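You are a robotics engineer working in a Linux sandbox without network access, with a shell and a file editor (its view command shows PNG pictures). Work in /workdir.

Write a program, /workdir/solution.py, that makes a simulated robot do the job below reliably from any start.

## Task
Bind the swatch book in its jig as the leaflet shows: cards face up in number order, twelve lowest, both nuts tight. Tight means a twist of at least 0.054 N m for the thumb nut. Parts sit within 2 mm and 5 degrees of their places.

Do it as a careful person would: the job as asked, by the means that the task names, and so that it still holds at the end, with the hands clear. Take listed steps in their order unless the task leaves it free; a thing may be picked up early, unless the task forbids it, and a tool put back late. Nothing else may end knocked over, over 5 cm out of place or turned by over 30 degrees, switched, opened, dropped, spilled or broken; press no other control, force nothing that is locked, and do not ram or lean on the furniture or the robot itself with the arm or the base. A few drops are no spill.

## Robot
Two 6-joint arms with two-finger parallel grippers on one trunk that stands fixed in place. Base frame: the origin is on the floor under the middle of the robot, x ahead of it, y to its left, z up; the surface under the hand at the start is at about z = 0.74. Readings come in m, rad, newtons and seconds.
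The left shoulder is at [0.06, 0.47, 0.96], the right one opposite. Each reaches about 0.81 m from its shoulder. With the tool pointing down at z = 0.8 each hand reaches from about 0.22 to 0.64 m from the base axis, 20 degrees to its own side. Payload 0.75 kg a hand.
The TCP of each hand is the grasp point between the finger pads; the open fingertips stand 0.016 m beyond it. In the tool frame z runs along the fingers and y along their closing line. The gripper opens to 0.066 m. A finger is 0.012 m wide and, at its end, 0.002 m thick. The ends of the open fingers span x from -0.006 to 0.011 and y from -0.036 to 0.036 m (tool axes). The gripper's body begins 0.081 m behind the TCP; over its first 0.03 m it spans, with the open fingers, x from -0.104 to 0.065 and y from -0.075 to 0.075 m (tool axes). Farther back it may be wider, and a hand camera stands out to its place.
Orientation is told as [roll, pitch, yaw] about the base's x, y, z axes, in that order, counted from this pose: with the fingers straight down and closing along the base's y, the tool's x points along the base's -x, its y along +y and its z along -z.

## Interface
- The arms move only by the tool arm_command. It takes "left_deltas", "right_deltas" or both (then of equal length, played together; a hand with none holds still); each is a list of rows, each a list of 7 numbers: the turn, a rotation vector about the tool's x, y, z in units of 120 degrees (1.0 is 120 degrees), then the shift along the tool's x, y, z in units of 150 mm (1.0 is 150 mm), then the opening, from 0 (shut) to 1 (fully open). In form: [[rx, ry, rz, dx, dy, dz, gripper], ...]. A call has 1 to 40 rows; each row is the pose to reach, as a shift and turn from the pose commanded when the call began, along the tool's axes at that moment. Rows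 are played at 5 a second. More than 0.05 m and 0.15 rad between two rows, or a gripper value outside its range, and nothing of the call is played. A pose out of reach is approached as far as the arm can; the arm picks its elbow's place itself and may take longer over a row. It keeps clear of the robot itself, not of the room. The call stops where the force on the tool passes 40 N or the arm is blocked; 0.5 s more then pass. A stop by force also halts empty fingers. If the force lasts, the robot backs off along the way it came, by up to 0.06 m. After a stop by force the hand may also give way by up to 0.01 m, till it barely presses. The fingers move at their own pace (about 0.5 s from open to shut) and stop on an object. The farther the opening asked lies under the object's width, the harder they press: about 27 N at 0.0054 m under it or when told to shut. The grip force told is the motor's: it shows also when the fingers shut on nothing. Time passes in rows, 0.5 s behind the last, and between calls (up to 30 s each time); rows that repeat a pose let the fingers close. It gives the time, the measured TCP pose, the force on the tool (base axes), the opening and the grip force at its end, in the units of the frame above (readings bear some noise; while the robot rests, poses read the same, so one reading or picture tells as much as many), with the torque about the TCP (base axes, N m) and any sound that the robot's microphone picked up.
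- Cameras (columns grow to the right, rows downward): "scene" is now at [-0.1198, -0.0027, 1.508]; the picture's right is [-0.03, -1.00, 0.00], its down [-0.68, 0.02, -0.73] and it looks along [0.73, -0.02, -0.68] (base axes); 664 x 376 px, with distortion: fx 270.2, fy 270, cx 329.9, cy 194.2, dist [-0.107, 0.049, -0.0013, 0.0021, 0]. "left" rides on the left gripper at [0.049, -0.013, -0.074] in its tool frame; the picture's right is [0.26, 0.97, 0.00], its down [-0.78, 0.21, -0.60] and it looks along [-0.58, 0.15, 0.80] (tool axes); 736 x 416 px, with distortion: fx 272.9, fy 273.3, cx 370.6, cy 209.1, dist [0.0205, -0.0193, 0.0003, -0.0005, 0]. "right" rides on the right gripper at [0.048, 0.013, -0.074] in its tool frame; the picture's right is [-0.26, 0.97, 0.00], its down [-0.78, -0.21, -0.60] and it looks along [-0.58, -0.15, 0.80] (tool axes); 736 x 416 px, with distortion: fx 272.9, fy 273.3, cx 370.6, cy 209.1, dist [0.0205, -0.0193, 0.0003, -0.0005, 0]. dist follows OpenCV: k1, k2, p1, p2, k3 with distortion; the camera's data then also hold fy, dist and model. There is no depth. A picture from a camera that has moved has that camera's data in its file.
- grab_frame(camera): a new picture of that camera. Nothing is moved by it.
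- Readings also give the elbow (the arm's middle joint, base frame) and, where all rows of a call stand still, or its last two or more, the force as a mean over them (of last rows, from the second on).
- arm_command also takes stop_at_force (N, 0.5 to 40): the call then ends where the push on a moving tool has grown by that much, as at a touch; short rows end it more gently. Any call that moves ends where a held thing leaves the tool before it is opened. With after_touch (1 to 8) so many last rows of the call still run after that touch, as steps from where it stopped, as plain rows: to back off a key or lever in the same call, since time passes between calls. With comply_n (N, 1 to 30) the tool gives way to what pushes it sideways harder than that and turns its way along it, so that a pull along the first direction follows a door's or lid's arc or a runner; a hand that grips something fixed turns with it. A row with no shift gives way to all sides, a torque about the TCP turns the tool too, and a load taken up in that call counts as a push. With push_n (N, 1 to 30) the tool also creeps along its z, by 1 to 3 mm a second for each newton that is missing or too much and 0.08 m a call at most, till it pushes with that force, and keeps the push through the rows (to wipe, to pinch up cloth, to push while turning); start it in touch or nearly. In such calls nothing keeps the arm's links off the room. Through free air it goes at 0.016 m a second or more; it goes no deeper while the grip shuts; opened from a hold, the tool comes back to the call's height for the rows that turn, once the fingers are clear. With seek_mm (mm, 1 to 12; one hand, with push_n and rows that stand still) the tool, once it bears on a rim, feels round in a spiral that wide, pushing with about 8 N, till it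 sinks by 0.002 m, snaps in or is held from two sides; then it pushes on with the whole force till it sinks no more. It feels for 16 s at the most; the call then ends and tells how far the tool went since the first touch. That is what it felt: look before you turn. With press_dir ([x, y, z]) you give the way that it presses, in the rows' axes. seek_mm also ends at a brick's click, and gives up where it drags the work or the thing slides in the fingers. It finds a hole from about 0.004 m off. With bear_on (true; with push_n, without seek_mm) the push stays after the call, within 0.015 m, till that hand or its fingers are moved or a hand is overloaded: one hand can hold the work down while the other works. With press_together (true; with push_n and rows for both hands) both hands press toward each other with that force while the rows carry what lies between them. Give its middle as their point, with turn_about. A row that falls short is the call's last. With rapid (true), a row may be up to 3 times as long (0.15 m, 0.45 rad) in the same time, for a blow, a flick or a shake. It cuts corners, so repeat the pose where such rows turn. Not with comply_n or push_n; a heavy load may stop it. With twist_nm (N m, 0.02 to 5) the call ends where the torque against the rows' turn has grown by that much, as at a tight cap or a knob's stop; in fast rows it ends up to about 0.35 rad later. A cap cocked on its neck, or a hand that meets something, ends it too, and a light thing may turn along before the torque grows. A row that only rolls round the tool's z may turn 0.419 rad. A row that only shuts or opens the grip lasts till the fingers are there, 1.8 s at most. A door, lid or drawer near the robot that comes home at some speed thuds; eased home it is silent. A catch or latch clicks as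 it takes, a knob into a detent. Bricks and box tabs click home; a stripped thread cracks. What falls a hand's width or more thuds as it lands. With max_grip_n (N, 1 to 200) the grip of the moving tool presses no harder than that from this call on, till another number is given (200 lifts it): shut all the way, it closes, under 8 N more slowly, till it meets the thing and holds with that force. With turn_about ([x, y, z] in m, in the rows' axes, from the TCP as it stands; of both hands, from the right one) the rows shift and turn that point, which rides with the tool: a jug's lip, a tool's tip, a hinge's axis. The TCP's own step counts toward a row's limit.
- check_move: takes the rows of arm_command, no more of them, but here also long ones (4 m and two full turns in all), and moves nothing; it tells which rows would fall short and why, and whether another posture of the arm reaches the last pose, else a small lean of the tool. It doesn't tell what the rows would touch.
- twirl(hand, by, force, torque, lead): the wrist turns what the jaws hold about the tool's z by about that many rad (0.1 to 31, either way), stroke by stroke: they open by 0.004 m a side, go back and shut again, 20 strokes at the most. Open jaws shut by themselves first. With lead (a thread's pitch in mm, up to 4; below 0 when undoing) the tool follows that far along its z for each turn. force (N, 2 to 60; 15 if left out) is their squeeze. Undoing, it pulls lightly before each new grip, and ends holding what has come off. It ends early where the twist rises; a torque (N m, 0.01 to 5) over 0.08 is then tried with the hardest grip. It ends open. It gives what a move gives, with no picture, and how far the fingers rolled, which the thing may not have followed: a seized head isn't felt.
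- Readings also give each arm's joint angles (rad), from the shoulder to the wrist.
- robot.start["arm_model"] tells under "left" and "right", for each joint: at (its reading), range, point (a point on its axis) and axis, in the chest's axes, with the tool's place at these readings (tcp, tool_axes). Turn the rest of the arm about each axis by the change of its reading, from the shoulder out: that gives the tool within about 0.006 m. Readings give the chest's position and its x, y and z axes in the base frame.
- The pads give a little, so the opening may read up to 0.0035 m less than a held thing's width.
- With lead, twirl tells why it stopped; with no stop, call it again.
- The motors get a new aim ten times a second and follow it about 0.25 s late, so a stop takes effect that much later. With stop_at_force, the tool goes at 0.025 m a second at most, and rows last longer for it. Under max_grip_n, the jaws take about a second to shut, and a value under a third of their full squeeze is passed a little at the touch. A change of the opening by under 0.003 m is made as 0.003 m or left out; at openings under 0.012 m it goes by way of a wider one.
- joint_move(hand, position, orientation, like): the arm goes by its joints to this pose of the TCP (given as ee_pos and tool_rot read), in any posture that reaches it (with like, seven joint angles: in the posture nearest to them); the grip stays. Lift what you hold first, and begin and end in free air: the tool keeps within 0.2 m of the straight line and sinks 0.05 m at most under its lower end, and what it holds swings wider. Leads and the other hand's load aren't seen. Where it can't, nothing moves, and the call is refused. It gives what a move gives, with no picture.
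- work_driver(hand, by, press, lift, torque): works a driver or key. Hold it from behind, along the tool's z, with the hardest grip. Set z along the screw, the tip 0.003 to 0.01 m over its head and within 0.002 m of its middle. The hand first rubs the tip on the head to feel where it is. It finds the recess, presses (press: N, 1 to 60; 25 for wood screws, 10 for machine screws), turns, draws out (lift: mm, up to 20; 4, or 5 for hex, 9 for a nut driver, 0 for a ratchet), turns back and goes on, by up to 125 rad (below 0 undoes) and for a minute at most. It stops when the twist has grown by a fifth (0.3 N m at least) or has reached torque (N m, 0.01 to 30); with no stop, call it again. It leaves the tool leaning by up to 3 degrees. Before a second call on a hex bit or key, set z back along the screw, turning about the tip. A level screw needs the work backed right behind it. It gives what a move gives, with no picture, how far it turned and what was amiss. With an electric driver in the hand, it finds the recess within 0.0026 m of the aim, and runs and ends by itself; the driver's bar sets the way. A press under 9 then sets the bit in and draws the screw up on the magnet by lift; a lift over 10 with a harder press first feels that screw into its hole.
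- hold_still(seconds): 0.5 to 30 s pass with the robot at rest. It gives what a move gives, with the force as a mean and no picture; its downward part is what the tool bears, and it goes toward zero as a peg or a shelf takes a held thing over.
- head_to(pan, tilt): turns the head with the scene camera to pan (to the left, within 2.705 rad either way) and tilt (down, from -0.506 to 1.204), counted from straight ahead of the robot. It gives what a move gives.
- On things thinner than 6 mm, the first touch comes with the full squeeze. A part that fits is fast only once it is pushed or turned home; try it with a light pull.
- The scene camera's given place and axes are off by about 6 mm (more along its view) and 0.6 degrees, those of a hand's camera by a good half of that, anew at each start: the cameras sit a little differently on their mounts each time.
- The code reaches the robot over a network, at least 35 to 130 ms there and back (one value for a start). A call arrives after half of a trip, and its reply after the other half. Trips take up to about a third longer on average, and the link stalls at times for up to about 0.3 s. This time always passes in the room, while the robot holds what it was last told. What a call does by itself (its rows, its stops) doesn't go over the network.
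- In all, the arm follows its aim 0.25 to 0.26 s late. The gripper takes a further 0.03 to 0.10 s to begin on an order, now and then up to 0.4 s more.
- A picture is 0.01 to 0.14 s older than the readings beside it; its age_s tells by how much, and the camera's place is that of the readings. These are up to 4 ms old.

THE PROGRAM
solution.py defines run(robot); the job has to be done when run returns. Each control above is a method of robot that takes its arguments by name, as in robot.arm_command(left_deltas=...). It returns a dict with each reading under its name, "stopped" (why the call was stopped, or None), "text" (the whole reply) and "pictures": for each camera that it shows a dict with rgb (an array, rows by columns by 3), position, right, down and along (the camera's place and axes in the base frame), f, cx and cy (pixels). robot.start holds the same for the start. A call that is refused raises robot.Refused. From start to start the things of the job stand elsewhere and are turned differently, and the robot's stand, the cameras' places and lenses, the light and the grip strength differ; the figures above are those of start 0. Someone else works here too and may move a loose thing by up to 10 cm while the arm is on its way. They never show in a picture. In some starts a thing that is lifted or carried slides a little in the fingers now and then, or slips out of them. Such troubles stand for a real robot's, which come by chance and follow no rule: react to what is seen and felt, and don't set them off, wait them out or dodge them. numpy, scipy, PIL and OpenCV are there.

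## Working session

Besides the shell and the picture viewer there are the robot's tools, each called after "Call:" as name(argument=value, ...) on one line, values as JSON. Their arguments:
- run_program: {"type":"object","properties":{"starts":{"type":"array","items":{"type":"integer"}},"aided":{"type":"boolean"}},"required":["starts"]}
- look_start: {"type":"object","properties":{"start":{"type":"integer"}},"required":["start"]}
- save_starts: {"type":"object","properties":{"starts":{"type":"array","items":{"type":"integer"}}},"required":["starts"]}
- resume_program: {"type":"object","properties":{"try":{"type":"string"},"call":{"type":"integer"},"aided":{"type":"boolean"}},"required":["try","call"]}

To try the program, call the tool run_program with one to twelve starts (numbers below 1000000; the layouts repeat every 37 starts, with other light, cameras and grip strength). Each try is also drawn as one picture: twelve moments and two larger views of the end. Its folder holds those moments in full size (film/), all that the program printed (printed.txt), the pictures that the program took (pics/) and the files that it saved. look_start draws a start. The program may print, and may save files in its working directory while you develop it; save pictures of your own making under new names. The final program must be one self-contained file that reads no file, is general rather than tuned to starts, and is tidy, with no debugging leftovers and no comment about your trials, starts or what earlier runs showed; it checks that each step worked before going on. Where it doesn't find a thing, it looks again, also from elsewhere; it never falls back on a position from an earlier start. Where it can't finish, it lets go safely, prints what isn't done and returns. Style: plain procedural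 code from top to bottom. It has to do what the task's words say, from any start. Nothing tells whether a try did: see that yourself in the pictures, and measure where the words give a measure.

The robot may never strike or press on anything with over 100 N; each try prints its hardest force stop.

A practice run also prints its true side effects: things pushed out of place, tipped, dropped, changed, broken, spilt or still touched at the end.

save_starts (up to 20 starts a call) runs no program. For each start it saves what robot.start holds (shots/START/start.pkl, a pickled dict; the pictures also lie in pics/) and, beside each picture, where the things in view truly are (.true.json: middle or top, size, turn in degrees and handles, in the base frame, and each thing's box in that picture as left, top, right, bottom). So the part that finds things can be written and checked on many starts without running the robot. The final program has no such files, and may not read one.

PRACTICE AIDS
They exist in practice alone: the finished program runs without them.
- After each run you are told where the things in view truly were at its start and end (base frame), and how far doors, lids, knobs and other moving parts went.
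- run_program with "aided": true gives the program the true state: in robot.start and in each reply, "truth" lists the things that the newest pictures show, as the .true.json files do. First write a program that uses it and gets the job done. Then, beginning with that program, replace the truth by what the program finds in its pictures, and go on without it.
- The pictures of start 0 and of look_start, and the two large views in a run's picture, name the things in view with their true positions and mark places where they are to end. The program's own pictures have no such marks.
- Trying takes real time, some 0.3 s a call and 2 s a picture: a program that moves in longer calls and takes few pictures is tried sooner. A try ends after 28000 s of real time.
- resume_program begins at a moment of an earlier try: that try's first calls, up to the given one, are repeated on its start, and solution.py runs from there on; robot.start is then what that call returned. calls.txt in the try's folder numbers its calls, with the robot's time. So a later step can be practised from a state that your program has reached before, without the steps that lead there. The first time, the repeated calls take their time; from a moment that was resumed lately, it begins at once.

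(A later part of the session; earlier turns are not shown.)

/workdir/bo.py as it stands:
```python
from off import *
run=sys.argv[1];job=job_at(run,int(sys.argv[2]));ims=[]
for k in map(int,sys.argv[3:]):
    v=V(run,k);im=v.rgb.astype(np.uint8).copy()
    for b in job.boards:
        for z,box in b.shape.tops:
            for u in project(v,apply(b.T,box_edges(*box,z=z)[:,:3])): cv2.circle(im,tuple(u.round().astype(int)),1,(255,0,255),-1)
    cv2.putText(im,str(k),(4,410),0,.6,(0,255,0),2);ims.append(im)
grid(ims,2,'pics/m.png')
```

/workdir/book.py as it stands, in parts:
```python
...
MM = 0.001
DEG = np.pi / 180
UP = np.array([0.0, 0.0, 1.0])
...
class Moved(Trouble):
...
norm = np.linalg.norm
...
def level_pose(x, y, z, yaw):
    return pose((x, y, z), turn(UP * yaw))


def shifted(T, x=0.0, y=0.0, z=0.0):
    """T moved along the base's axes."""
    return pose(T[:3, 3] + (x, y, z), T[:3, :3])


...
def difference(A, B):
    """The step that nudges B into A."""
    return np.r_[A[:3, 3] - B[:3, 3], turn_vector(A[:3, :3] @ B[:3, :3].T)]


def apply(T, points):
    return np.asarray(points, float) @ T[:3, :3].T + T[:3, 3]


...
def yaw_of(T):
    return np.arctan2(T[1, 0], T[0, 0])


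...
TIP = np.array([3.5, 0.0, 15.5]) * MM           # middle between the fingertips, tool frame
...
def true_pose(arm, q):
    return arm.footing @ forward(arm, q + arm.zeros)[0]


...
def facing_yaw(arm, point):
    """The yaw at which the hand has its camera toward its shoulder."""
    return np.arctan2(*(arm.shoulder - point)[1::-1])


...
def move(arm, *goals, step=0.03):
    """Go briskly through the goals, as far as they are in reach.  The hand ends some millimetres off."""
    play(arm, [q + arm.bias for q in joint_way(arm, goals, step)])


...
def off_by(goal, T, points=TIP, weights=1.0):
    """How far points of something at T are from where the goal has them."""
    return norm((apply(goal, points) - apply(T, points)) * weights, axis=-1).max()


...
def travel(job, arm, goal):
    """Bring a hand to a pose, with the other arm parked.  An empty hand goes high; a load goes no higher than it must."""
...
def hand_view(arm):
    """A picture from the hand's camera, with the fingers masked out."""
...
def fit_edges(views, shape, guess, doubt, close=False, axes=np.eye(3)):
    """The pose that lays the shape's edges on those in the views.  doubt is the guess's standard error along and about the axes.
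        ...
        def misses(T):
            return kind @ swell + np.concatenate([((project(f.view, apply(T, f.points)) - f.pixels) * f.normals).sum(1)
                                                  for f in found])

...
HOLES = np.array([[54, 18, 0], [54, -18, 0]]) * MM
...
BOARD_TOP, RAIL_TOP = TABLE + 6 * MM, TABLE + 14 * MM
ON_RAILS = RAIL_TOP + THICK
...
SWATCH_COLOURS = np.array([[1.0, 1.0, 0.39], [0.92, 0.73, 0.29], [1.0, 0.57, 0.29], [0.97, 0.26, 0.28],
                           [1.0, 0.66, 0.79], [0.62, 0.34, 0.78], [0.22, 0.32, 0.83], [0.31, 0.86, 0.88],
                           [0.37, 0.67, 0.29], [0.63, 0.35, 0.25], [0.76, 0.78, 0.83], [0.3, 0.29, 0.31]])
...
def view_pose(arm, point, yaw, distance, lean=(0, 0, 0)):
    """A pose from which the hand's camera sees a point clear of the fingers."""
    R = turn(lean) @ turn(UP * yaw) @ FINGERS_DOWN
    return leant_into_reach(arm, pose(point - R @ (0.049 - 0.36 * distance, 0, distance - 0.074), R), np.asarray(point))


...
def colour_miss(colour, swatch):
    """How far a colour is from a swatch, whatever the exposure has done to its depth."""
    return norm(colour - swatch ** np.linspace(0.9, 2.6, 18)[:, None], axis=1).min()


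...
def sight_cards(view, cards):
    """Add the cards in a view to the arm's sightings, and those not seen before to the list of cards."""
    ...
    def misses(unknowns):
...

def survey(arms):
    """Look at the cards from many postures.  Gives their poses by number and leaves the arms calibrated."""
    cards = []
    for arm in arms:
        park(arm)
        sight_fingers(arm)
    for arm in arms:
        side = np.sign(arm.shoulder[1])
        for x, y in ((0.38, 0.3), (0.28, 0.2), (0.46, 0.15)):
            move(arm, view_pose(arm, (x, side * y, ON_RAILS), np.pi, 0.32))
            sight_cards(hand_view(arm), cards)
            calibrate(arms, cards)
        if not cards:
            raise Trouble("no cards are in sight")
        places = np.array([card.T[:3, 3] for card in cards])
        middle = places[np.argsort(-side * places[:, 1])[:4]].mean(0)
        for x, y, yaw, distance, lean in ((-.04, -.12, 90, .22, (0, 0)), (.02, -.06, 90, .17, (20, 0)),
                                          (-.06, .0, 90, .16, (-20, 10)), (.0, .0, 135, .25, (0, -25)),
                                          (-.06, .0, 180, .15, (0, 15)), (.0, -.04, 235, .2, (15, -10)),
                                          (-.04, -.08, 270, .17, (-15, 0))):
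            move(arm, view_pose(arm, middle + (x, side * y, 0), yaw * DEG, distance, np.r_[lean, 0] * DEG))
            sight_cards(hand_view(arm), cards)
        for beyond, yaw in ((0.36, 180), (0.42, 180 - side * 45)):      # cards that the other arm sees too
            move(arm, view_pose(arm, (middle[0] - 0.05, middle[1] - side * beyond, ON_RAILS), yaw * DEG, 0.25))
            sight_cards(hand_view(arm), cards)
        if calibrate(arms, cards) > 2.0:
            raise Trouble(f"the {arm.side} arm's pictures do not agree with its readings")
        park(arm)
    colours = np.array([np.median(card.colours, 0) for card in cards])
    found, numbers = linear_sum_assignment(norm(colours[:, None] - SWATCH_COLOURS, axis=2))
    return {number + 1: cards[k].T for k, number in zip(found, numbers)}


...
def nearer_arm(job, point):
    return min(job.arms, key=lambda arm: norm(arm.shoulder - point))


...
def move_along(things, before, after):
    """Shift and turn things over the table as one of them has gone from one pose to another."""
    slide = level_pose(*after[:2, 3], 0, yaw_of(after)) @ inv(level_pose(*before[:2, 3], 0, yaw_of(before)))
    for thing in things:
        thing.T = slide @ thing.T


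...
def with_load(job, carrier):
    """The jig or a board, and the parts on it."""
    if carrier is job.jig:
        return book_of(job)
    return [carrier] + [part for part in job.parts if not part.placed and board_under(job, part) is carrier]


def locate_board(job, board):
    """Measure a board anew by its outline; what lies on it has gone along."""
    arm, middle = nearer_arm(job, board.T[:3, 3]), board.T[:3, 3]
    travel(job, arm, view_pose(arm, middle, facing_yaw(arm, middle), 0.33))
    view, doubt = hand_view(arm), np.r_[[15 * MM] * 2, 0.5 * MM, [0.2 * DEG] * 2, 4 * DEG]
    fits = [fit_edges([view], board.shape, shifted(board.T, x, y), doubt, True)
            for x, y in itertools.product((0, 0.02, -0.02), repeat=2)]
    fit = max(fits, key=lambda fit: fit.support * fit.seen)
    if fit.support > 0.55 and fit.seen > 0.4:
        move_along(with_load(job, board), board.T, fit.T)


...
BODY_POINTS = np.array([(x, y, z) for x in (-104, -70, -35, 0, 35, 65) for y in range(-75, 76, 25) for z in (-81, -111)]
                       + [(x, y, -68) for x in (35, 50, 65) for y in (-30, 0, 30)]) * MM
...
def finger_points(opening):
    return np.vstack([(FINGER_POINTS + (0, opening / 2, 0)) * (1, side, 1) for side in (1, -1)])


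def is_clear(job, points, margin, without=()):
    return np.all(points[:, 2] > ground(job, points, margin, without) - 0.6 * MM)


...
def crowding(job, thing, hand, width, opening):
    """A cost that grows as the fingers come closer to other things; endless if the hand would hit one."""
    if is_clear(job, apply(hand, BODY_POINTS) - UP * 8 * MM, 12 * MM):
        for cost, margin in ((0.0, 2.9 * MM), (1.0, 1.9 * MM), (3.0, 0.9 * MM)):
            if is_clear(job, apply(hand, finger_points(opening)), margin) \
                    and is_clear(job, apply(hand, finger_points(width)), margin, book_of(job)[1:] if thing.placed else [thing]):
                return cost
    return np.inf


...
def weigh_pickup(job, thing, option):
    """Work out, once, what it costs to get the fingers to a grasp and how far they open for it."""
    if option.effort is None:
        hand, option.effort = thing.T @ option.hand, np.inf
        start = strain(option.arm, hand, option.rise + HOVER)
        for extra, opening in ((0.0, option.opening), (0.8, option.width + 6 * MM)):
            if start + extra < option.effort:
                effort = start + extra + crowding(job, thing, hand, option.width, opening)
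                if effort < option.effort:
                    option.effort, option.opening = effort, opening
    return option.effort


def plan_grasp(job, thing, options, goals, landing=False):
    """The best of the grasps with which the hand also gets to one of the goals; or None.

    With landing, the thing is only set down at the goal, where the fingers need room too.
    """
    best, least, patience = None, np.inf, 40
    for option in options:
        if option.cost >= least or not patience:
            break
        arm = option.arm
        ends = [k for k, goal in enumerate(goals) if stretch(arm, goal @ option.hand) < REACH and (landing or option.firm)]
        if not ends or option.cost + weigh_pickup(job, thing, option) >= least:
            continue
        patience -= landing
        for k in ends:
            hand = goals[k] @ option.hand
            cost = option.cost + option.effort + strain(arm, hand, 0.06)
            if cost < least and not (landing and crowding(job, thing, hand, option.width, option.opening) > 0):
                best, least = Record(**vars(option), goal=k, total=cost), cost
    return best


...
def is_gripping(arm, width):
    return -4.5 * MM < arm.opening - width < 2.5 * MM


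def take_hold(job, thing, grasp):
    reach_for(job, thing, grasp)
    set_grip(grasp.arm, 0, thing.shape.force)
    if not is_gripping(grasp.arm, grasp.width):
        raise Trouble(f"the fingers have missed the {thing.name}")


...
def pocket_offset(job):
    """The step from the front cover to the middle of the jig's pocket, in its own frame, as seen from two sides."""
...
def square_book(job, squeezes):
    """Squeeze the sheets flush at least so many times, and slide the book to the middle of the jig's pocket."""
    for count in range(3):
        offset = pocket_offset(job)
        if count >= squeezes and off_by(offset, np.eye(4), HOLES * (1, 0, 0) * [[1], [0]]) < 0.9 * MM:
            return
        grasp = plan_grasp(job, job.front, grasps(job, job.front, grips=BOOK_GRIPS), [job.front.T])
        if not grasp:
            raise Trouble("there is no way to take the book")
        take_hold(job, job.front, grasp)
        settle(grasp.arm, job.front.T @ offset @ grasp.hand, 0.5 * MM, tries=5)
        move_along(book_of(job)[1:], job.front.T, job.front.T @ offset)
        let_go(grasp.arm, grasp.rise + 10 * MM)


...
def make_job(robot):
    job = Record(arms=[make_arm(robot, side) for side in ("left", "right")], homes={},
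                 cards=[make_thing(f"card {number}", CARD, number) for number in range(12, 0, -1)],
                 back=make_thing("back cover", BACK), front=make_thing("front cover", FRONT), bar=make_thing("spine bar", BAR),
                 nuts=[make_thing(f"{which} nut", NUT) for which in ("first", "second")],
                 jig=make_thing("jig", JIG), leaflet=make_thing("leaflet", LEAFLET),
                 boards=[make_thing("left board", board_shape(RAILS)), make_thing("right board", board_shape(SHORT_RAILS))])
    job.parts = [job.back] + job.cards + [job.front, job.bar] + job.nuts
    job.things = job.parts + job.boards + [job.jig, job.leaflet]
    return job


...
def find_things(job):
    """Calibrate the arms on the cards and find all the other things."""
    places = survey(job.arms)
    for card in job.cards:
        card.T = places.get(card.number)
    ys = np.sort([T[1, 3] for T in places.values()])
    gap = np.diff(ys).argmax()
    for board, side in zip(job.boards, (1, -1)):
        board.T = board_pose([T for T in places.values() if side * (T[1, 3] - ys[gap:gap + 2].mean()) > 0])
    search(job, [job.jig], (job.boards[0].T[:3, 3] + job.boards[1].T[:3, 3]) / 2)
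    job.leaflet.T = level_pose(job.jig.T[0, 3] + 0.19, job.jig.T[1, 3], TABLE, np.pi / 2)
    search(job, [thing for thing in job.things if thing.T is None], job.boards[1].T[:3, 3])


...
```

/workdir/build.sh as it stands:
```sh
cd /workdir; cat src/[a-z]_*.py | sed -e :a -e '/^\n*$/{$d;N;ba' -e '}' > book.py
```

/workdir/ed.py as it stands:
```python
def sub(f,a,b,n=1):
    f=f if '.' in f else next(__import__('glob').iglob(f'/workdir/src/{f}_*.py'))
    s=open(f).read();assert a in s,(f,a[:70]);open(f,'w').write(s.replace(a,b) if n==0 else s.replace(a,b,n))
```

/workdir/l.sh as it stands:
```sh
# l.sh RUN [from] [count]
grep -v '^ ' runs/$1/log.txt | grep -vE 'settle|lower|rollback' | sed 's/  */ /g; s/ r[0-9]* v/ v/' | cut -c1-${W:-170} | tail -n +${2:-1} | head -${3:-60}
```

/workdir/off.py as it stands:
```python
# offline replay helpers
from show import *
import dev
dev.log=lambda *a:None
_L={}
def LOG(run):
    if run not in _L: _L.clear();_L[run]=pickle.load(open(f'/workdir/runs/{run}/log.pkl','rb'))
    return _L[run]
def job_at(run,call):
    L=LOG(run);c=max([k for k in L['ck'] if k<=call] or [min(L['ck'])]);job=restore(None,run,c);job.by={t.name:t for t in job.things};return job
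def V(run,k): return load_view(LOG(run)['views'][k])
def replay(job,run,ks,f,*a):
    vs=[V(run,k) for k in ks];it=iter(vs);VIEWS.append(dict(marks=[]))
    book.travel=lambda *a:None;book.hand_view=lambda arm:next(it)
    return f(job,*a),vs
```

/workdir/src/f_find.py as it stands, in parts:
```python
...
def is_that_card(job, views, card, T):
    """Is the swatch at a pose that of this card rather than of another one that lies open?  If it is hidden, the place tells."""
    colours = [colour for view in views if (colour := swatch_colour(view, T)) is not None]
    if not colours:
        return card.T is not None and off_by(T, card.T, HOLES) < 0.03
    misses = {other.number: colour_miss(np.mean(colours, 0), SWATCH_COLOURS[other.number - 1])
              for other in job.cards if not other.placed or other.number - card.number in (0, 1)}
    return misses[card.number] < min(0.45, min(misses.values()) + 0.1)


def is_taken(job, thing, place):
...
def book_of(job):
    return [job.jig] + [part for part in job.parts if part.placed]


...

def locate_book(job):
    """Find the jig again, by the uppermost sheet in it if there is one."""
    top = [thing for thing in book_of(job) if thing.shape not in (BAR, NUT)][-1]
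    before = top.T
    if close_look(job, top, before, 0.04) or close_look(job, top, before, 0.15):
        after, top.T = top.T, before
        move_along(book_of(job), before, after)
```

```bash
cd /workdir && grep -n "SURVEY\|TROUBLE" runs/033_start39/log.txt | cut -c1-160; n=$(grep -n "CHECKPOINT spine bar" runs/033_start39/log.txt | cut -d: -f1); tail -n +$n runs/033_start39/log.txt | grep -vE 'settle|lower|rollback' | sed 's/  */ /g; s/ r[0-9]* v/ v/' | cut -c1-150 | head -90
```

```text
1:[54 94s r77 v25] SURVEY 12 common 7
182:[483 706s r755 v116] TROUBLE the card 2 is not where it was; trying again
273:[683 1017s r1434 v155] TROUBLE there is no way to take the book; trying again
281:[691 1041s r1449 v159] TROUBLE there is no way to take the book; trying again
[638 928s v147] CHECKPOINT spine bar real 1261s
[641 938s v148] sight front cover False s0.67/0.73/0.22 [434.82 8.14 69.51] y89.5 t1.8 d [0. 0. 0.] true [433. 9. 67.] y89.0 t0 
[643 945s v149] sight front cover True s0.93/0.93/0.70 [434.96 7.93 69.51] y88.3 t0.0 d [ 0.14 -0.2 0. ] true [433. 9. 67.] y89.0 t0 
[643 945s v149] sight jig True s1.00/1.00/0.58 [436.44 7.98 18.15] y89.9 t0.2 d [ 0.94 0.01 -0.13] true [435. 10. 17.] y90.0 t0 
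[643 945s v149] POCKET [ 0.09 -1.47] 1.6
[643 945s v149] TAKE front cover left cost1.0 lean20 at [ 25. 0. -40.39] w56 o66
[645 951s v150] sight front cover True s1.00/1.00/0.82 [435.08 6.81 69.51] y89.0 t0.0 d [ 0.11 -1.13 0. ] true [433. 9. 67.] y89.0 t0 
[661 974s v151] sight front cover True s0.99/0.99/0.88 [434.4 9.2 69.51] y89.6 t0.0 d [-2.15 2.33 0. ] true [433. 10. 67.] y90.0 t0 
[661 974s v151] sight jig True s0.89/0.89/0.80 [435.6 9.03 18.08] y90.6 t0.2 d [-0.84 1.05 -0.07] true [434. 11. 17.] y91.0 t0 
[663 981s v152] sight front cover True s1.00/1.00/0.82 [434.55 9.15 69.51] y89.4 t0.0 d [ 0.15 -0.05 0. ] true [433. 10. 67.] y90.0 t0 
[663 981s v152] sight jig True s1.00/1.00/0.69 [435.34 8.97 18.12] y90.6 t0.2 d [-0.26 -0.06 0.04] true [434. 11. 17.] y91.0 t0 
[663 981s v152] POCKET [-0.17 -1. ] 1.1
[663 981s v152] TAKE front cover left cost3.3 lean10 at [ 25. 0. -41.18] w56 o66
[665 987s v153] sight front cover True s1.00/1.00/0.85 [434.94 8.41 69.51] y89.6 t0.0 d [ 0.39 -0.74 0. ] true [433. 10. 67.] y90.0 t0 
[681 1010s v154] sight front cover True s0.99/0.99/0.91 [434.07 9.62 69.51] y90.3 t0.0 d [-1.87 1.39 0. ] true [432. 11. 67.] y91.0 t0 
[681 1010s v154] sight jig True s0.88/0.88/0.84 [435.39 9.42 17.88] y90.9 t0.2 d [ 0.04 0.45 -0.24] true [434. 11. 17.] y91.0 t0 
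[683 1017s v155] sight front cover True s1.00/1.00/0.82 [434.52 9.48 69.51] y90.2 t0.0 d [ 0.45 -0.14 0. ] true [432. 11. 67.] y91.0 t0 
[683 1017s v155] sight jig True s1.00/1.00/0.67 [435.53 9.38 18.02] y90.9 t0.3 d [ 0.14 -0.03 0.14] true [434. 11. 17.] y91.0 t0 
[683 1017s v155] POCKET [-0.16 -1.16] 0.7
[683 1017s v155] TROUBLE there is no way to take the book; trying again
[683 1017s v155] CHECKPOINT upset real 1434s
[687 1027s v157] close front cover 0.94 s0.94/0.94/0.83 [434.19 9.83 69.51] y90.4 t0.0 true [432. 11. 67.] y91.0 t0
[689 1033s v158] sight front cover True s0.98/0.98/0.88 [434.46 9.38 69.51] y90.2 t0.0 d [ 0.28 -0.45 0. ] true [432. 11. 67.] y91.0 t0 
[689 1033s v158] sight jig True s0.88/0.88/0.80 [435.81 9.31 17.96] y90.9 t0.2 d [ 0.61 -0.43 -0.06] true [434. 11. 17.] y91.0 t0 
[691 1041s v159] sight front cover True s0.99/0.99/0.82 [433.94 10.26 69.51] y90.2 t0.0 d [-0.53 0.88 0. ] true [432. 11. 67.] y91.0 t0 
[691 1041s v159] sight jig True s1.00/1.00/0.67 [434.75 10.15 17.96] y90.9 t0.3 d [-1.06 0.85 0. ] true [434. 11. 17.] y91.0 t0 
[691 1041s v159] POCKET [-0.1 -1.08] 0.7
[691 1041s v159] TROUBLE there is no way to take the book; trying again
[691 1041s v159] CHECKPOINT upset real 1449s
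[695 1051s v161] close front cover 0.92 s0.95/0.95/0.86 [433.68 9.85 69.51] y90.6 t0.0 true [432. 11. 67.] y91.0 t0
[697 1057s v162] sight front cover True s1.00/1.00/0.89 [434.18 9.2 69.51] y90.3 t0.0 d [ 0.51 -0.65 0. ] true [432. 11. 67.] y91.0 t0 
[697 1057s v162] sight jig True s0.89/0.89/0.78 [435.5 9.18 18.02] y90.9 t0.2 d [ 1.01 -0.56 0.06] true [434. 11. 17.] y91.0 t0 
[699 1064s v163] sight front cover True s1.00/1.00/0.82 [434. 10.04 69.51] y90.2 t0.0 d [-0.18 0.84 0. ] true [432. 11. 67.] y91.0 t0 
[699 1064s v163] sight jig True s1.00/1.00/0.68 [434.87 9.89 18.11] y90.8 t0.3 d [-0.63 0.71 0.09] true [434. 11. 17.] y91.0 t0 
[699 1064s v163] POCKET [-0.09 -1.09] 0.6
[699 1064s v163] TAKE front cover left cost5.7 lean35 at [ 25. 0. -39.3] w56 o66
[701 1071s v164] sight front cover True s1.00/1.00/0.80 [434.18 8.76 69.51] y90.3 t0.0 d [ 0.18 -1.28 0. ] true [432. 11. 67.] y91.0 t0 
[714 1091s v165] sight front cover True s0.99/0.99/0.88 [433.95 8.99 69.51] y90.4 t0.0 d [-1.33 0.31 0. ] true [432. 11. 67.] y91.0 t0 
[714 1091s v165] sight jig True s0.89/0.89/0.80 [434.81 9.57 18.16] y91.2 t0.2 d [-0.06 -0.32 0.05] true [433. 11. 17.] y92.0 t0 
[716 1098s v166] sight front cover True s1.00/1.00/0.82 [434.14 9.44 69.51] y90.2 t0.0 d [0.19 0.45 0. ] true [432. 11. 67.] y91.0 t0 
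[716 1098s v166] sight jig True s1.00/1.00/0.70 [434.53 10. 18.14] y91.2 t0.2 d [-0.28 0.44 -0.02] true [433. 11. 17.] y92.0 t0 
[716 1098s v166] POCKET [ 0.57 -0.63] 0.9
[716 1098s v166] CHECKPOINT squared real 1548s
[716 1098s v166] TAKE first nut right cost1.8 lean15 at [-0.17 0.95 -6.54] w14 o28
[719 1106s v167] sight first nut True s0.98/0.98/1.00 [ 338.71 -423.77 9.39] y0.0 t0.1 d [-0.76 -0.44 -0.17] 
[727 1117s v168] inhand s0.88/0.88/0.34 d [-0.28 -0.26 0. ] [-0.02 0.08 0. ] open 14.2 F12.5
[729 1123s v169] inhand s0.84/0.84/0.34 d [ 0.04 -0.06 0. ] [-0.04 0.11 0. ] open 14.2 F12.4
[736 1131s v170] sight first nut True s0.95/0.95/1.00 [433.12 21.99 79.53] y134.7 t0.0 d [ 0.45 -1.24 0.02] 
[736 1131s v170] TAKE first nut left cost2.4 lean0 at [-0.17 0.98 -7.5 ] w14 o28
[739 1139s v171] sight first nut True s0.97/0.97/1.00 [434.11 21.77 79.44] y134.7 t0.0 d [ 0.99 -0.23 -0.08] 
[750 1152s v172] inhand s0.77/0.71/0.40 d [0.15 0.02 0. ] [ 0.02 0.05 -0. ] open 14.2 F12.4
[752 1156s v173] inhand s0.87/0.87/0.40 d [-0.08 -0.13 0. ] [ 0.01 0.06 -0. ] open 14.2 F13.0
[752 1156s v173] posts True d [-0.86 2.11 -0.68] y93.0 z30.4 0.85/0.9 0.26/0.8 0.73/0.9 0.86/0.9 0.21/0.7
[768 1173s v173] roll 0.8 twist 0.08 dz 0.1 nut [415.87 63.54 89.93] y146.0 t0.1
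[769 1173s v174] inhand s0.91/0.91/0.42 d [0. 0.32 3.3 ] [-0.03 -0.02 0. ] open 14.0 F16.3
[771 1174s v175] inhand s0.92/0.92/0.43 d [0.34 0.2 0. ] [ 0.01 -0.16 -0. ] open 14.0 F16.3
[771 1174s v175] PULL True [-0.29 -0.59 5.93]
[791 1198s v176] gripnut s0.91/0.91/1.00 d [-0.65 -1.53 0. ] in tool [-2.37 0.89]
[792 1201s v176] turn seat 83.4 idle 0.075 [0.08] nut [414.51 63.13 87.65] y-0.0 t0.0 tips 85.9->85.0 xy [ 3.05 -1.52] open 13.8 F33.0
[806 1216s v177] gripnut s0.94/0.94/1.00 d [-1.92 0.98 0. ] in tool [ 1.11 -0.09]
[807 1220s v177] turn seat 83.4 idle 0.080 [0.12] nut [415.64 62.59 86.94] y-0.0 t0.0 tips 78.6->77.8 xy [-1.06 1.11] open 13.6 F33.4
[819 1232s v178] gripnut s0.91/0.91/1.00 d [ 0.77 -0.41 0. ] in tool [-0.57 -0.32]
[820 1236s v178] turn seat 83.4 idle 0.080 [0.11] nut [415.35 63.29 86.23] y-0.0 t0.0 tips 78.9->78.2 xy [-0.35 -0.44] open 13.7 F33.0
[834 1250s v179] gripnut s0.91/0.91/1.00 d [-0.68 0.81 0. ] in tool [0.33 0.06]
[835 1253s v179] turn seat 83.4 idle 0.080 [0.09] nut [414.31 63.66 85.52] y-0.0 t0.0 tips 78.9->78.1 xy [-0.98 1.59] open 13.8 F32.7
[849 1268s v180] gripnut s0.97/0.97/1.00 d [-0.11 0.13 0. ] in tool [0.52 1.23]
[851 1272s v180] turn seat 83.4 idle 0.080 [0.11 0.13] nut [413.23 65.39 84.81] y-0.0 t0.0 tips 78.1->77.1 xy [-0.75 1.88] open 13.6 F33.0
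[863 1285s v181] gripnut s0.95/0.95/1.00 d [0.33 0.2 0. ] in tool [ 0.18 -0.37]
[873 1295s v181] turn seat 83.4 idle 0.085 [0.06 0.11 0.13 0.09 0.11 0.14 0.15 0.14 0.12 0.08] nut [412.81 67.47 84.09] y-0.0 t0.0 tips 77.6->76.6 xy 
[887 1309s v182] gripnut s0.88/0.88/1.00 d [0.22 0.03 0. ] in tool [0.23 0. ]
[893 1314s v182] turn seat 83.4 idle 0.109 [0.08 0.07 0.05 0.17 0.21 0.33] nut [412.07 67.52 83.64] y-0.0 t0.0 tips 77.6->78.9 xy [-1.58 -0.43] open 1
[907 1328s v183] gripnut s0.91/0.91/1.00 d [-0.37 2.57 0. ] in tool [-0.53 0.3 ]
[911 1332s v183] turn seat 83.4 idle 0.109 [0.17 0.26 0.25 0.19] nut [410.12 69.67 83.53] y-0.0 t0.0 tips 80.2->80.4 xy [-0.03 -0.79] open 13.6 F32.2
[914 1336s v183] CHECKPOINT first nut real 2178s
[914 1336s v183] TAKE second nut right cost2.1 lean15 at [-0.17 0.95 -6.54] w14 o28
[917 1344s v184] sight second nut True s0.98/0.98/1.00 [ 298.38 -171.91 10.03] y-0.0 t0.0 d [-0.63 -0.53 -0.17] 
[929 1358s v185] inhand s0.89/0.89/0.35 d [-0.03 -0.18 0. ] [-0.03 0.1 0. ] open 14.1 F15.7
[931 1365s v186] inhand s0.90/0.84/0.36 d [ 0.03 -0.03 0. ] [-0.02 0.09 0. ] open 14.1 F15.6
[937 1372s v187] sight second nut True s0.95/0.95/1.00 [426.54 28. 79.53] y135.1 t0.0 d [-0.85 -0.98 0.02] 
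[937 1372s v187] TAKE second nut left cost2.4 lean0 at [ 0.94 -0.34 -7.5 ] w14 o28
[940 1380s v188] sight second nut True s0.94/0.94/1.00 [427.57 28.41 79.57] y135.1 t0.0 d [1.03 0.4 0.04] 
[952 1393s v189] inhand s0.95/0.95/0.36 d [-0.06 -0.04 0. ] [0.03 0.01 0. ] open 14.2 F12.7
[954 1401s v190] inhand s0.85/0.85/0.35 d [-0.05 0.08 0. ] [ 0.02 0.06 -0. ] open 14.2 F12.8
[954 1401s v190] posts True d [-0.84 1.37 -0.56] y92.8 z29.8 0.86/0.8 0.43/0.8 0.86/0.8 0.88/0.8 0.17/0.8
[967 1415s v190] roll 0.8 twist 0.08 dz 0.0 nut [445.79 70.67 89.59] y-90.9 t0.5
[968 1415s v191] inhand s0.87/0.81/0.40 d [-0.35 -0.04 0. ] [ 0.03 0.03 -0. ] open 14.3 F12.5
[972 1419s v192] inhand s0.97/0.97/0.38 d [ 0.13 -0.28 0. ] [-0.05 -0.1 -0. ] open 14.2 F12.1
[972 1419s v192] PULL True [-0.6 0.4 1.89]
[994 1444s v193] gripnut s0.86/0.86/1.00 d [-0.76 0.66 0. ] in tool [-0.62 -0.38]
[995 1448s v193] turn seat 82.8 idle 0.055 [0.05] nut [445.3 72.54 87.09] y0.0 t0.0 tips 82.7->83.4 xy [ 0.09 -1.47] open 13.6 F33.8
```

```bash
cd /workdir && n=$(grep -n "CHECKPOINT first nut" runs/033_start39/log.txt | cut -d: -f1); tail -n +$((n+16)) runs/033_start39/log.txt | grep -vE 'settle|lower|rollback|gripnut' | sed 's/  */ /g; s/ r[0-9]* v/ v/' | cut -c1-170 | tail -32; sed -n 176,183p runs/033_start39/log.txt | cut -c1-180; tail -12 runs/033_start39/printed.txt | cut -c1-300; ls runs/033_start39
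```

```text
[967 1415s v190] roll 0.8 twist 0.08 dz 0.0 nut [445.79 70.67 89.59] y-90.9 t0.5
[968 1415s v191] inhand s0.87/0.81/0.40 d [-0.35 -0.04 0. ] [ 0.03 0.03 -0. ] open 14.3 F12.5
[972 1419s v192] inhand s0.97/0.97/0.38 d [ 0.13 -0.28 0. ] [-0.05 -0.1 -0. ] open 14.2 F12.1
[972 1419s v192] PULL True [-0.6 0.4 1.89]
[995 1448s v193] turn seat 82.8 idle 0.055 [0.05] nut [445.3 72.54 87.09] y0.0 t0.0 tips 82.7->83.4 xy [ 0.09 -1.47] open 13.6 F33.8
[1010 1467s v194] turn seat 82.8 idle 0.050 [0.1] nut [445.38 72.1 86.38] y-0.0 t0.0 tips 79.3->78.3 xy [-2.15 1.81] open 13.8 F32.9
[1025 1485s v195] turn seat 82.8 idle 0.055 [0.09] nut [442.8 74.01 85.67] y-0.0 t0.0 tips 75.5->75.1 xy [-0.71 0.53] open 13.6 F32.9
[1035 1498s v196] turn seat 82.8 idle 0.060 [0.05] nut [442.95 74.39 84.95] y-0.0 t0.0 tips 78.4->77.5 xy [-0.48 0.96] open 13.6 F33.0
[1050 1515s v197] turn seat 82.8 idle 0.055 [0.17 0.09 0.11 0.12] nut [443.17 75.23 84.25] y-0.0 t0.0 tips 77.5->76.8 xy [-1.23 1.61] open 13.9 F32.7
[1066 1532s v198] turn seat 82.8 idle 0.080 [0.06 0.07 0.09 0.1 0.07 0.12 0.1 ] nut [441.05 77.02 83.54] y-0.0 t0.0 tips 77.5->76.7 xy [-0.36 -0.06] open 13.6 F32.7
[1083 1550s v199] turn seat 82.8 idle 0.080 [0.05 0.05 0.13 0.07 0.09 0.19 0.18 0.26] nut [440.35 77.4 82.88] y-0.0 t0.0 tips 77.5->76.9 xy [-1.04 0.85] open 13.9 F33.2
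[1101 1567s v200] turn seat 82.8 idle 0.090 [0.19 0.31 0.15 0.24] nut [439.17 79.24 82.78] y-0.0 t0.0 tips 77.4->79.8 xy [1.21 3.1 ] open 13.6 F33.3
[1104 1572s v200] CHECKPOINT second nut real 2794s
[1107 1581s v201] sight front cover True s0.92/0.96/0.58 [425.75 22.34 69.51] y94.8 t0.0 d [ 5.41 -4.73 0. ] true [424. 24. 67.] y95.0 t0 
[1107 1581s v201] sight jig True s0.94/0.94/0.79 [426.67 22.32 17.94] y95.1 t0.3 d [ 5.92 -5.31 -0.2 ] true [425. 24. 17.] y95.0 t0 
[1109 1588s v202] sight front cover True s0.97/0.97/0.70 [425.97 22.31 69.51] y94.3 t0.0 d [ 0.21 -0.02 0. ] true [424. 24. 67.] y95.0 t0 
[1109 1588s v202] sight jig True s1.00/1.00/0.62 [425.96 22.36 17.93] y95.1 t0.3 d [-0.71 0.04 -0.01] true [425. 24. 17.] y95.0 t0 
[1109 1588s v202] POCKET [-0.03 -0.45] 0.5
[1109 1588s v202] CHECKPOINT squared real 2804s
[1113 1598s v204] close front cover 0.94 s0.94/0.94/0.65 [425.56 22.59 69.51] y94.8 t0.0 true [424. 24. 67.] y95.0 t0
[1113 1598s v204] TAKE jig left cost0.5 lean10 at [ 0. 72. -9.18] w60 o60
[1122 1614s v204] shove [64.86 0. ] [64. -0.61]
[1127 1625s v206] close front cover 1.00 s1.00/1.00/0.76 [484.67 22.33 69.51] y93.4 t0.0 true [483. 24. 67.] y94.0 t0
[1127 1625s v206] CHECKPOINT back jig real 2855s
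[1128 1628s v206] DONE
[475 692s r726 v114] inhand s0.96/0.96/0.89 d [0.03 0.   0.12] [0.06 0.55 0.  ] open 55.4 F8.9
[477 694s r743 v114] lower 2 [ 0.81 -1.06  0.27]
[480 697s r749 v115] sight card 3 True s0.86/0.86/0.81 [437.12   7.71  60.17] y90.0 t0.2 d [ 1.02 -0.6  -1.17]  true [435.  10.  59.] y90.0 t0 [0.94 0.5  0.17]
[480 697s r749 v115] CHECKPOINT card 3 real 749s
[480 697s r749 v115] TAKE card 2 right cost2.2 lean20 at [10.    0.   -4.39] w56 o66
[483 706s r755 v116] sight card 2 False s0.03/1.00/1.00 [ 445.83 -169.73   17.  ] y90.4 t0.0 d [0. 0. 0.]  true [ 446. -169.   15.] y91.0 t0 [0.99 0.9  0.52]
[483 706s r755 v116] TROUBLE the card 2 is not where it was; trying again
[483 706s r755 v116] CHECKPOINT upset real 755s
the card 2 is not where it was; trying again
there is no way to take the book; trying again
there is no way to take the book; trying again
DONE
calls.txt
film
film.png
log.pkl
log.txt
pics
printed.txt
solution.py
```

```bash
cd /workdir && cp -r src src_v4 && cat > e6.py <<'E'
from ed import sub
# boards measured by their outline
sub('e','''def survey(arms):
    """Look at the cards from many postures.  Gives their poses by number and leaves the arms calibrated."""
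    cards = []
    for arm in arms:''','''def survey(arms):
    """Look at the cards from many postures.  Gives their poses by number and the views, and leaves the arms calibrated."""
    cards, views = [], []

    def look(arm, *place):
        move(arm, view_pose(arm, *place))
        views.append(hand_view(arm))
        sight_cards(views[-1], cards)

    for arm in arms:''')
sub('e','''            move(arm, view_pose(arm, (x, side * y, ON_RAILS), np.pi, 0.32))
            sight_cards(hand_view(arm), cards)
''','''            look(arm, (x, side * y, ON_RAILS), np.pi, 0.32)
''')
sub('e','''            move(arm, view_pose(arm, middle + (x, side * y, 0), yaw * DEG, distance, np.r_[lean, 0] * DEG))
            sight_cards(hand_view(arm), cards)
''','''            look(arm, middle + (x, side * y, 0), yaw * DEG, distance, np.r_[lean, 0] * DEG)
''')
sub('e','''            move(arm, view_pose(arm, (middle[0] - 0.05, middle[1] - side * beyond, ON_RAILS), yaw * DEG, 0.25))
            sight_cards(hand_view(arm), cards)
''','''            look(arm, (middle[0] - 0.05, middle[1] - side * beyond, ON_RAILS), yaw * DEG, 0.25)
''')
sub('e','''    colours = np.array([np.median''','''    for view in views:
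        view.T = true_pose(view.arm, view.q) @ view.arm.mount
    colours = np.array([np.median''')
sub('e','''for k, number in zip(found, numbers)}''','''for k, number in zip(found, numbers)}, views''')
sub('f','''def locate_board(job, board):
    """Measure a board anew by its outline; what lies on it has gone along."""
    arm, middle = nearer_arm(job, board.T[:3, 3]), board.T[:3, 3]
    travel(job, arm, view_pose(arm, middle, facing_yaw(arm, middle), 0.33))
    view, doubt = hand_view(arm), np.r_[[15 * MM] * 2, 0.5 * MM, [0.2 * DEG] * 2, 4 * DEG]
    fits = [fit_edges([view], board.shape, shifted(board.T, x, y), doubt, True)
            for x, y in itertools.product((0, 0.02, -0.02), repeat=2)]
    fit = max(fits, key=lambda fit: fit.support * fit.seen)
    if fit.support > 0.55 and fit.seen > 0.4:
        move_along(with_load(job, board), board.T, fit.T)
''','''def fit_board(board, views, shifts=(0,)):
    """A board's pose by its outline, sought from some shifts along x and y.  If the outline is unclear, the pose stays."""
    doubt = np.r_[[15 * MM] * 2, 0.5 * MM, [0.2 * DEG] * 2, 4 * DEG]
    fits = [fit_edges(views, board.shape, shifted(board.T, x, y), doubt, True) for x, y in itertools.product(shifts, repeat=2)]
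    fit = max(fits, key=lambda fit: fit.support - off_by(fit.T, board.T) / 1.0)
    return level_pose(*fit.T[:2, 3], BOARD_TOP, yaw_of(fit.T)) if fit.support > 0.55 and fit.seen > 0.15 else board.T


def locate_board(job, board):
    """Measure a board anew from over its nearer half; what lies on it has gone along."""
    arm, point = nearer_arm(job, board.T[:3, 3]), board.T[:3, 3] - (0.1, 0, 0)
    travel(job, arm, view_pose(arm, point, facing_yaw(arm, point), 0.3))
    move_along(with_load(job, board), board.T, fit_board(board, [hand_view(arm)], (0, 0.02, -0.02)))
''')
sub('j','''    places = survey(job.arms)''','''    places, views = survey(job.arms)''')
sub('j','''ys[gap:gap + 2].mean()) > 0])
''','''ys[gap:gap + 2].mean()) > 0])
        board.T = fit_board(board, views)
''')
E
python e6.py && sh build.sh && grep -n "survey\|locate_board\|def .*hook\|^def " dev.py | head -60; cat > t17.py <<'E'
from off import *
import time
for run in sys.argv[1:]:
    job=job_at(run,0);L=LOG(run);n=[k for k,v in enumerate(L['views']) if 'survey' in str(v['tag'])]
    vs=[V(run,k) for k in n if V(run,k).T[2,3]>.8]
    for v in vs:
        arm=job.arms[v.side=='right'];v.T=true_pose(arm,np.array(v.q))@arm.mount
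    for b in job.boards:
        t=time.time();doubt = np.r_[[15 * MM] * 2, 0.5 * MM, [0.2 * DEG] * 2, 4 * DEG]
        f=fit_edges(vs,b.shape,b.T,doubt,True)
        print(run,len(vs),b.name,round(f.support,2),round(f.seen,2),(difference(f.T,b.T)*[1e3,1e3,1e3,57,57,57]).round(1),round(time.time()-t,1))
E
python t17.py 033_start51 033_start39 032_start47 032_start54 032_start56 032_start58
```

```text
9:def log(*a): print(f'[{CALLS[0]} {NOW[0]:.0f}s r{time.time()-T0:.0f} v{len(VIEWS)-1}]',*a,file=open('log.txt','a'))
10:def hook(name):
15:def _(old,arm):
20:def shname(s): return next(k for k,v in SH.items() if v is s)
21:def desc(T): return f'{T[:3,3]*1e3-(0,0,740)} y{np.degrees(yaw_of(T)):.1f} t{np.degrees(tilt_of(T)):.1f}'
22:def tru(thing):
27:def _(old,job,views,thing,*a,**k):
31:def best(thing):
36:def _(old,job,view,thing):
39:def _(old,job,thing,*a):
42:def _(old,job,arm):
47:def _(old,job,view):
52:def _(old,*a,**k):
55:def _(old,arm,nut,angle,tw):
60:def _(old,job,arm,nut,level):
63:def _(old,arm,a,*b):
68:def _(old,arm,a):
71:def _(old,job,arm):
74:def _(old,job):
77:def _(old,arm,way):
80:def _(old,arm):
83:def _(old,arm,goal,tol=1.5e-3,points=TIP,tries=6):
88:def _(old,arm,goal,*a):
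91:def said(*a):
95:def _(old,job,thing):
98:def _(old,job,thing,g):
100:def save(**k): pickle.dump(dict(views=VIEWS,ck=CK,truth=TR,**k),open('log.pkl','wb'))
101:def load_view(d):
103:def truth(r): return {t['name'].split()[0]:t for t in r.get('truth',[])}
104:def armstate(arm): return {k:copy.deepcopy(v) for k,v in vars(arm).items() if k not in('robot','reply','held','grasp','sightings','fingers')}
105:def checkpoint(job,name,upset=None):
111:def restore(robot,run,call,start=None):
121:def watch(robot):
131:def failed():
133:@hook('locate_board')
134:def _(old,job,b):
136:@hook('survey')
137:def _(old,arms):
033_start51 24 left board 0.67 0.3 [-0.5 -0.4  0.4 -0.1 -0.  -0.1] 0.4
033_start51 24 right board 0.75 0.37 [-0.8 -0.4  0.7  0.2 -0.2  0.1] 0.2
033_start39 24 left board 0.68 0.31 [-0.7  0.   0.8 -0.3 -0.1 -0.1] 0.3
033_start39 24 right board 0.74 0.37 [-0.9 -0.2  0.7  0.2 -0.1  0.1] 0.2
032_start47 20 left board 0.64 0.3 [-0.7 -0.2  0.5 -0.1  0.1 -0. ] 0.3
032_start47 20 right board 0.75 0.4 [-1.1 -0.   0.8  0.  -0.3  0. ] 0.2
032_start54 20 left board 0.57 0.26 [-0.8 -0.5  0.2  0.1 -0.1  0. ] 0.2
032_start54 20 right board 0.55 0.37 [-0.9  0.1  0.4  0.  -0.1  0. ] 0.2
032_start56 20 left board 0.69 0.27 [-1.1  0.2  0.5 -0.3 -0.1  0. ] 0.2
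032_start56 20 right board 0.68 0.36 [-1.4 -0.2  0.5  0.  -0.  -0. ] 0.2
032_start58 20 left board 0.72 0.27 [-0.6  0.1  0.5 -0.  -0.1  0. ] 0.3
032_start58 20 right board 0.68 0.39 [-1.1 -0.1  0.6  0.  -0.2  0. ] 0.2
```

```bash
cd /workdir && python bo.py 033_start51 616 148 39 40 151
```

```text
(no output)
```

View /workdir/pics/m.png

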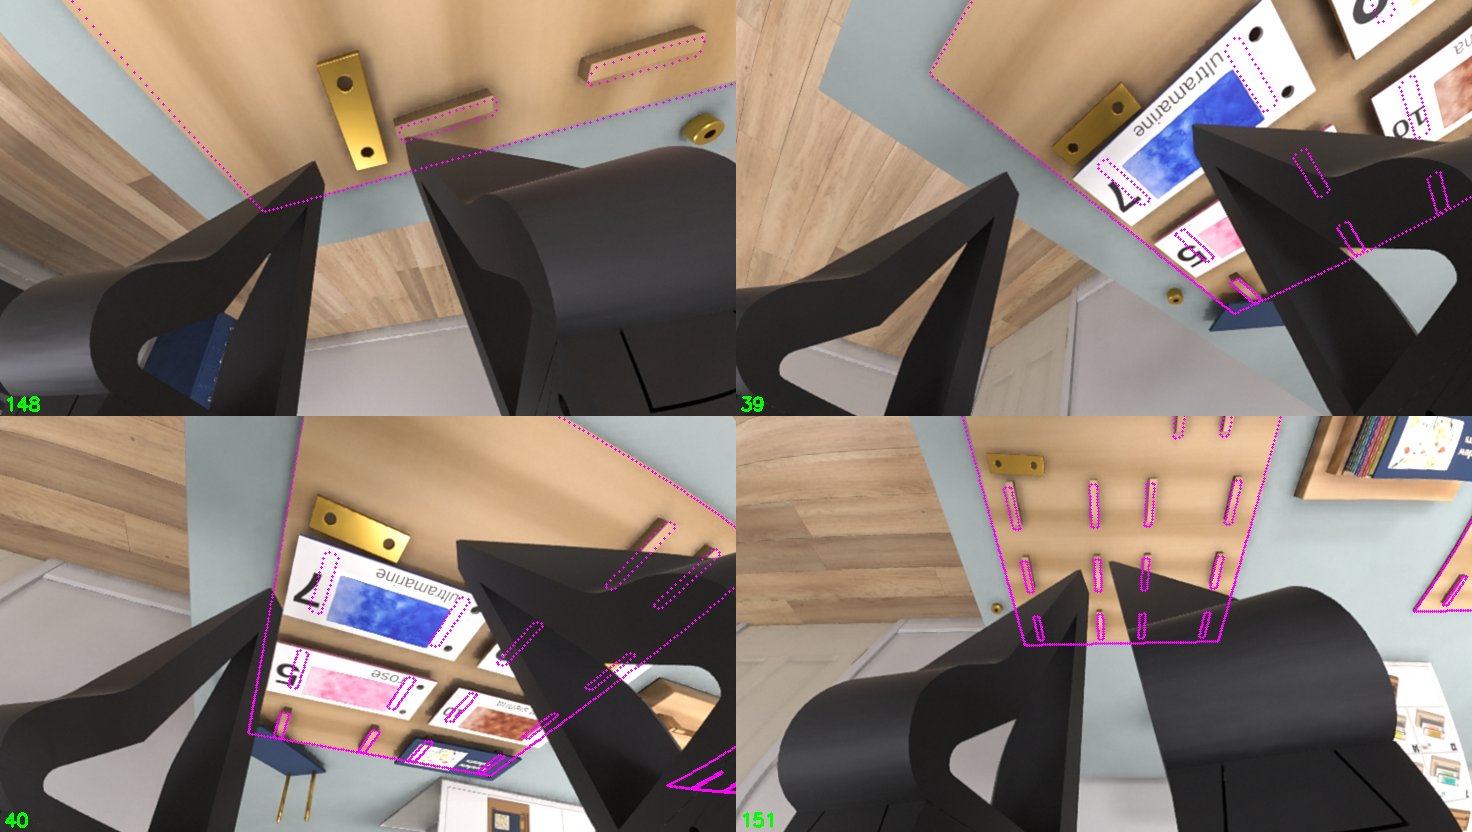

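```bash
cd /workdir && cat > e7.py <<'E'
from ed import sub
sub('e','''    """Look at the cards from many postures.  Gives their poses by number and the views, and leaves the arms calibrated."""
    cards, views = [], []

    def look(arm, *place):
        move(arm, view_pose(arm, *place))
        views.append(hand_view(arm))
        sight_cards(views[-1], cards)
''','''    """Look at the cards from many postures.  Gives their poses by number and leaves the arms calibrated."""
    cards = []

    def look(arm, *place):
        move(arm, view_pose(arm, *place))
        sight_cards(hand_view(arm), cards)
''')
sub('e','''    for view in views:
        view.T = true_pose(view.arm, view.q) @ view.arm.mount
''','')
sub('e','''for k, number in zip(found, numbers)}, views''','''for k, number in zip(found, numbers)}''')
sub('j','''    places, views = survey(job.arms)''','''    places = survey(job.arms)''')
sub('j','''        board.T = fit_board(board, views)
''','')
s=open('src/f_find.py').read();a=s.index('def fit_board');b=s.index('def locate_book')
s=s[:a]+'''def locate_board(job, board):
    """Measure a board anew by the outline of its nearer half; what lies on it has gone along."""
    arm, point = nearer_arm(job, board.T[:3, 3]), board.T[:3, 3] - (0.1, 0, 0)
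    travel(job, arm, view_pose(arm, point, facing_yaw(arm, point), 0.3))
    view, doubt = hand_view(arm), np.r_[[15 * MM] * 2, 0.5 * MM, [0.2 * DEG] * 2, 4 * DEG]
    fits = [fit_edges([view], board.shape, shifted(board.T, x, y), doubt, True)
            for x, y in itertools.product((0, 0.02, -0.02), repeat=2)]
    fit = max(fits, key=lambda fit: fit.support - off_by(fit.T, board.T))
    if fit.support > 0.55 and fit.seen > 0.2:
        move_along(with_load(job, board), board.T, fit.T)


'''+s[b:]
open('src/f_find.py','w').write(s)
sub('g','''    if is_clear(job, apply(hand, BODY_POINTS) - UP * 8 * MM, 12 * MM):
        for cost, margin in ((0.0, 2.9 * MM), (1.0, 1.9 * MM), (3.0, 0.9 * MM)):
            if is_clear(job, apply(hand, finger_points(opening)), margin) \\
                    and is_clear(job, apply(hand, finger_points(width)), margin, book_of(job)[1:] if thing.placed else [thing]):
                return cost
    return np.inf
''','''    stack, tips = book_of(job)[1:] * thing.placed, finger_tips(hand, opening)
    if is_clear(job, apply(hand, BODY_POINTS) - UP * 8 * MM, 12 * MM):
        for cost, margin in ((0.0, 5 * MM), (1.0, 3.2 * MM), (2.5, 1.9 * MM), (4.0, 0.9 * MM)):
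            if is_clear(job, apply(hand, finger_points(opening)), margin, stack + [thing] * (margin > 2 * MM)) \\
                    and is_clear(job, apply(hand, finger_points(width)), margin, stack + [thing]):
                return cost + 2.0 * sum(norm(tips[:, None] - missed, axis=2).min() < 7 * MM for missed in job.misses)
    return np.inf
''')
sub('g','''    """A cost that grows as the fingers come closer to other things; endless if the hand would hit one."""''',
'''    """A cost that grows as the fingers come closer to other things or to where they missed; endless if the hand would hit one."""''')
sub('g','''def is_clear(''','''def finger_tips(hand, opening):
    return apply(hand, TIP + np.outer((0.5, -0.5), (0, opening, 0)))


def is_clear(''')
sub('g','''(0.8, option.width + 6 * MM)''','''(1.3, option.width + 6 * MM)''')
sub('g','''option.width, option.opening) > 0):''','''option.width, option.opening) > 1):''')
sub('h','''    if not is_gripping(grasp.arm, grasp.width):
        raise''','''    if not is_gripping(grasp.arm, grasp.width):
        job.misses.append(finger_tips(thing.T @ grasp.hand, grasp.opening))
        raise''')
sub('j','''homes={},''','''homes={}, misses=[],''')
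sub('f','''    misses = {other.number: colour_miss(np.mean(colours, 0), SWATCH_COLOURS[other.number - 1])
              for other in job.cards if not other.placed or other.number - card.number in (0, 1)}
    return misses[card.number] < min(0.45, min(misses.values()) + 0.1)
''','''    misses = {other.number: colour_miss(np.mean(colours, 0), SWATCH_COLOURS[other.number - 1])
              for other in job.cards if not other.placed or other.number - card.number in (0, 1)}
    unmoved = card.T is not None and card.T[2, 3] < ON_RAILS + 5 * MM and off_by(T, card.T, HOLES) < 8 * MM
    return misses[card.number] < min(0.45, min(misses.values()) + 0.1 + unmoved)
''')
sub('i','''        offset = pocket_offset(job)
        if count >= squeezes and off_by(offset, np.eye(4), HOLES * (1, 0, 0) * [[1], [0]]) < 0.9 * MM:''','''        offset = pocket_offset(job)
        if count >= squeezes and off_by(offset, np.eye(4), [np.zeros(3), HOLES.mean(0)]) < 1.25 * MM:''')
E
python e7.py && sh build.sh && sed -n 104,140p dev.py
```

```text
def armstate(arm): return {k:copy.deepcopy(v) for k,v in vars(arm).items() if k not in('robot','reply','held','grasp','sightings','fingers')}
def checkpoint(job,name,upset=None):
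    CK[CALLS[0]]=dict(arms=[armstate(a) for a in job.arms],things={t.name:(t.T,t.placed) for t in job.things},lying=[t.name for t in job.nuts if t.shape is LYING_NUT],
        held=[(a.held.name,{k:v for k,v in vars(a.grasp).items() if k!='arm'}) if a.held else None for a in job.arms],
        homes={t.name:T for t,T in job.homes.items()},upset=upset and upset.name,more={k:v for k,v in vars(job).items() if isinstance(v,(np.ndarray,float,int))})
    log('CHECKPOINT',name,f'real {time.time()-T0:.0f}s')
    if name=='upset' or name in('found','spine bar'): save()
def restore(robot,run,call,start=None):
    c=pickle.load(open(f'/workdir/runs/{run}/log.pkl','rb'))['ck'][call]
    r=Record(start=pickle.load(open('/workdir/shots/0/start.pkl','rb')));job=make_job(r);by={t.name:t for t in job.things}
    for a,s,h in zip(job.arms,c['arms'],c['held']):
        vars(a).update(s);a.robot=robot;a.reply={'t':0,a.side+'_gripper_force':0}
        if h: a.held=by[h[0]];a.grasp=Record(arm=a,**h[1])
    for n,(T,p) in c['things'].items(): by[n].T,by[n].placed=T,p
    for n in c.get('lying',[]): by[n].shape=LYING_NUT
    job.homes={by[n]:T for n,T in c.get('homes',{}).items()};job.upset=by.get(c.get('upset'));vars(job).update(c['more']);CALLS[0]=call
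    return job
def watch(robot):
    TR.update(truth(robot.start))
    for name in'arm_command grab_frame twirl hold_still joint_move'.split():
        def w(f):
            def g(**k):
                if CALLS[0]>CAP[0] or time.time()-T0>CAP[1]: raise RuntimeError('cap')
                CALLS[0]+=1;r=f(**k);TR.update(truth(r));NOW[0]=r.get('t',NOW[0]);return r
            return g
        setattr(robot,name,w(getattr(robot,name)))

def failed():
    log(traceback.format_exc());print(traceback.format_exc().splitlines()[-1])
@hook('locate_board')
def _(old,job,b):
    was=b.T;old(job,b);log('BOARD',b.name,(b.T-was)[:2,3]*1e3,f'{(yaw_of(b.T)-yaw_of(was))/DEG:.1f}')
@hook('survey')
def _(old,arms):
    r=old(arms);a,b=({s.card for s in arm.sightings} for arm in arms);log('SURVEY',len(r),'common',len(a&b));return r
```

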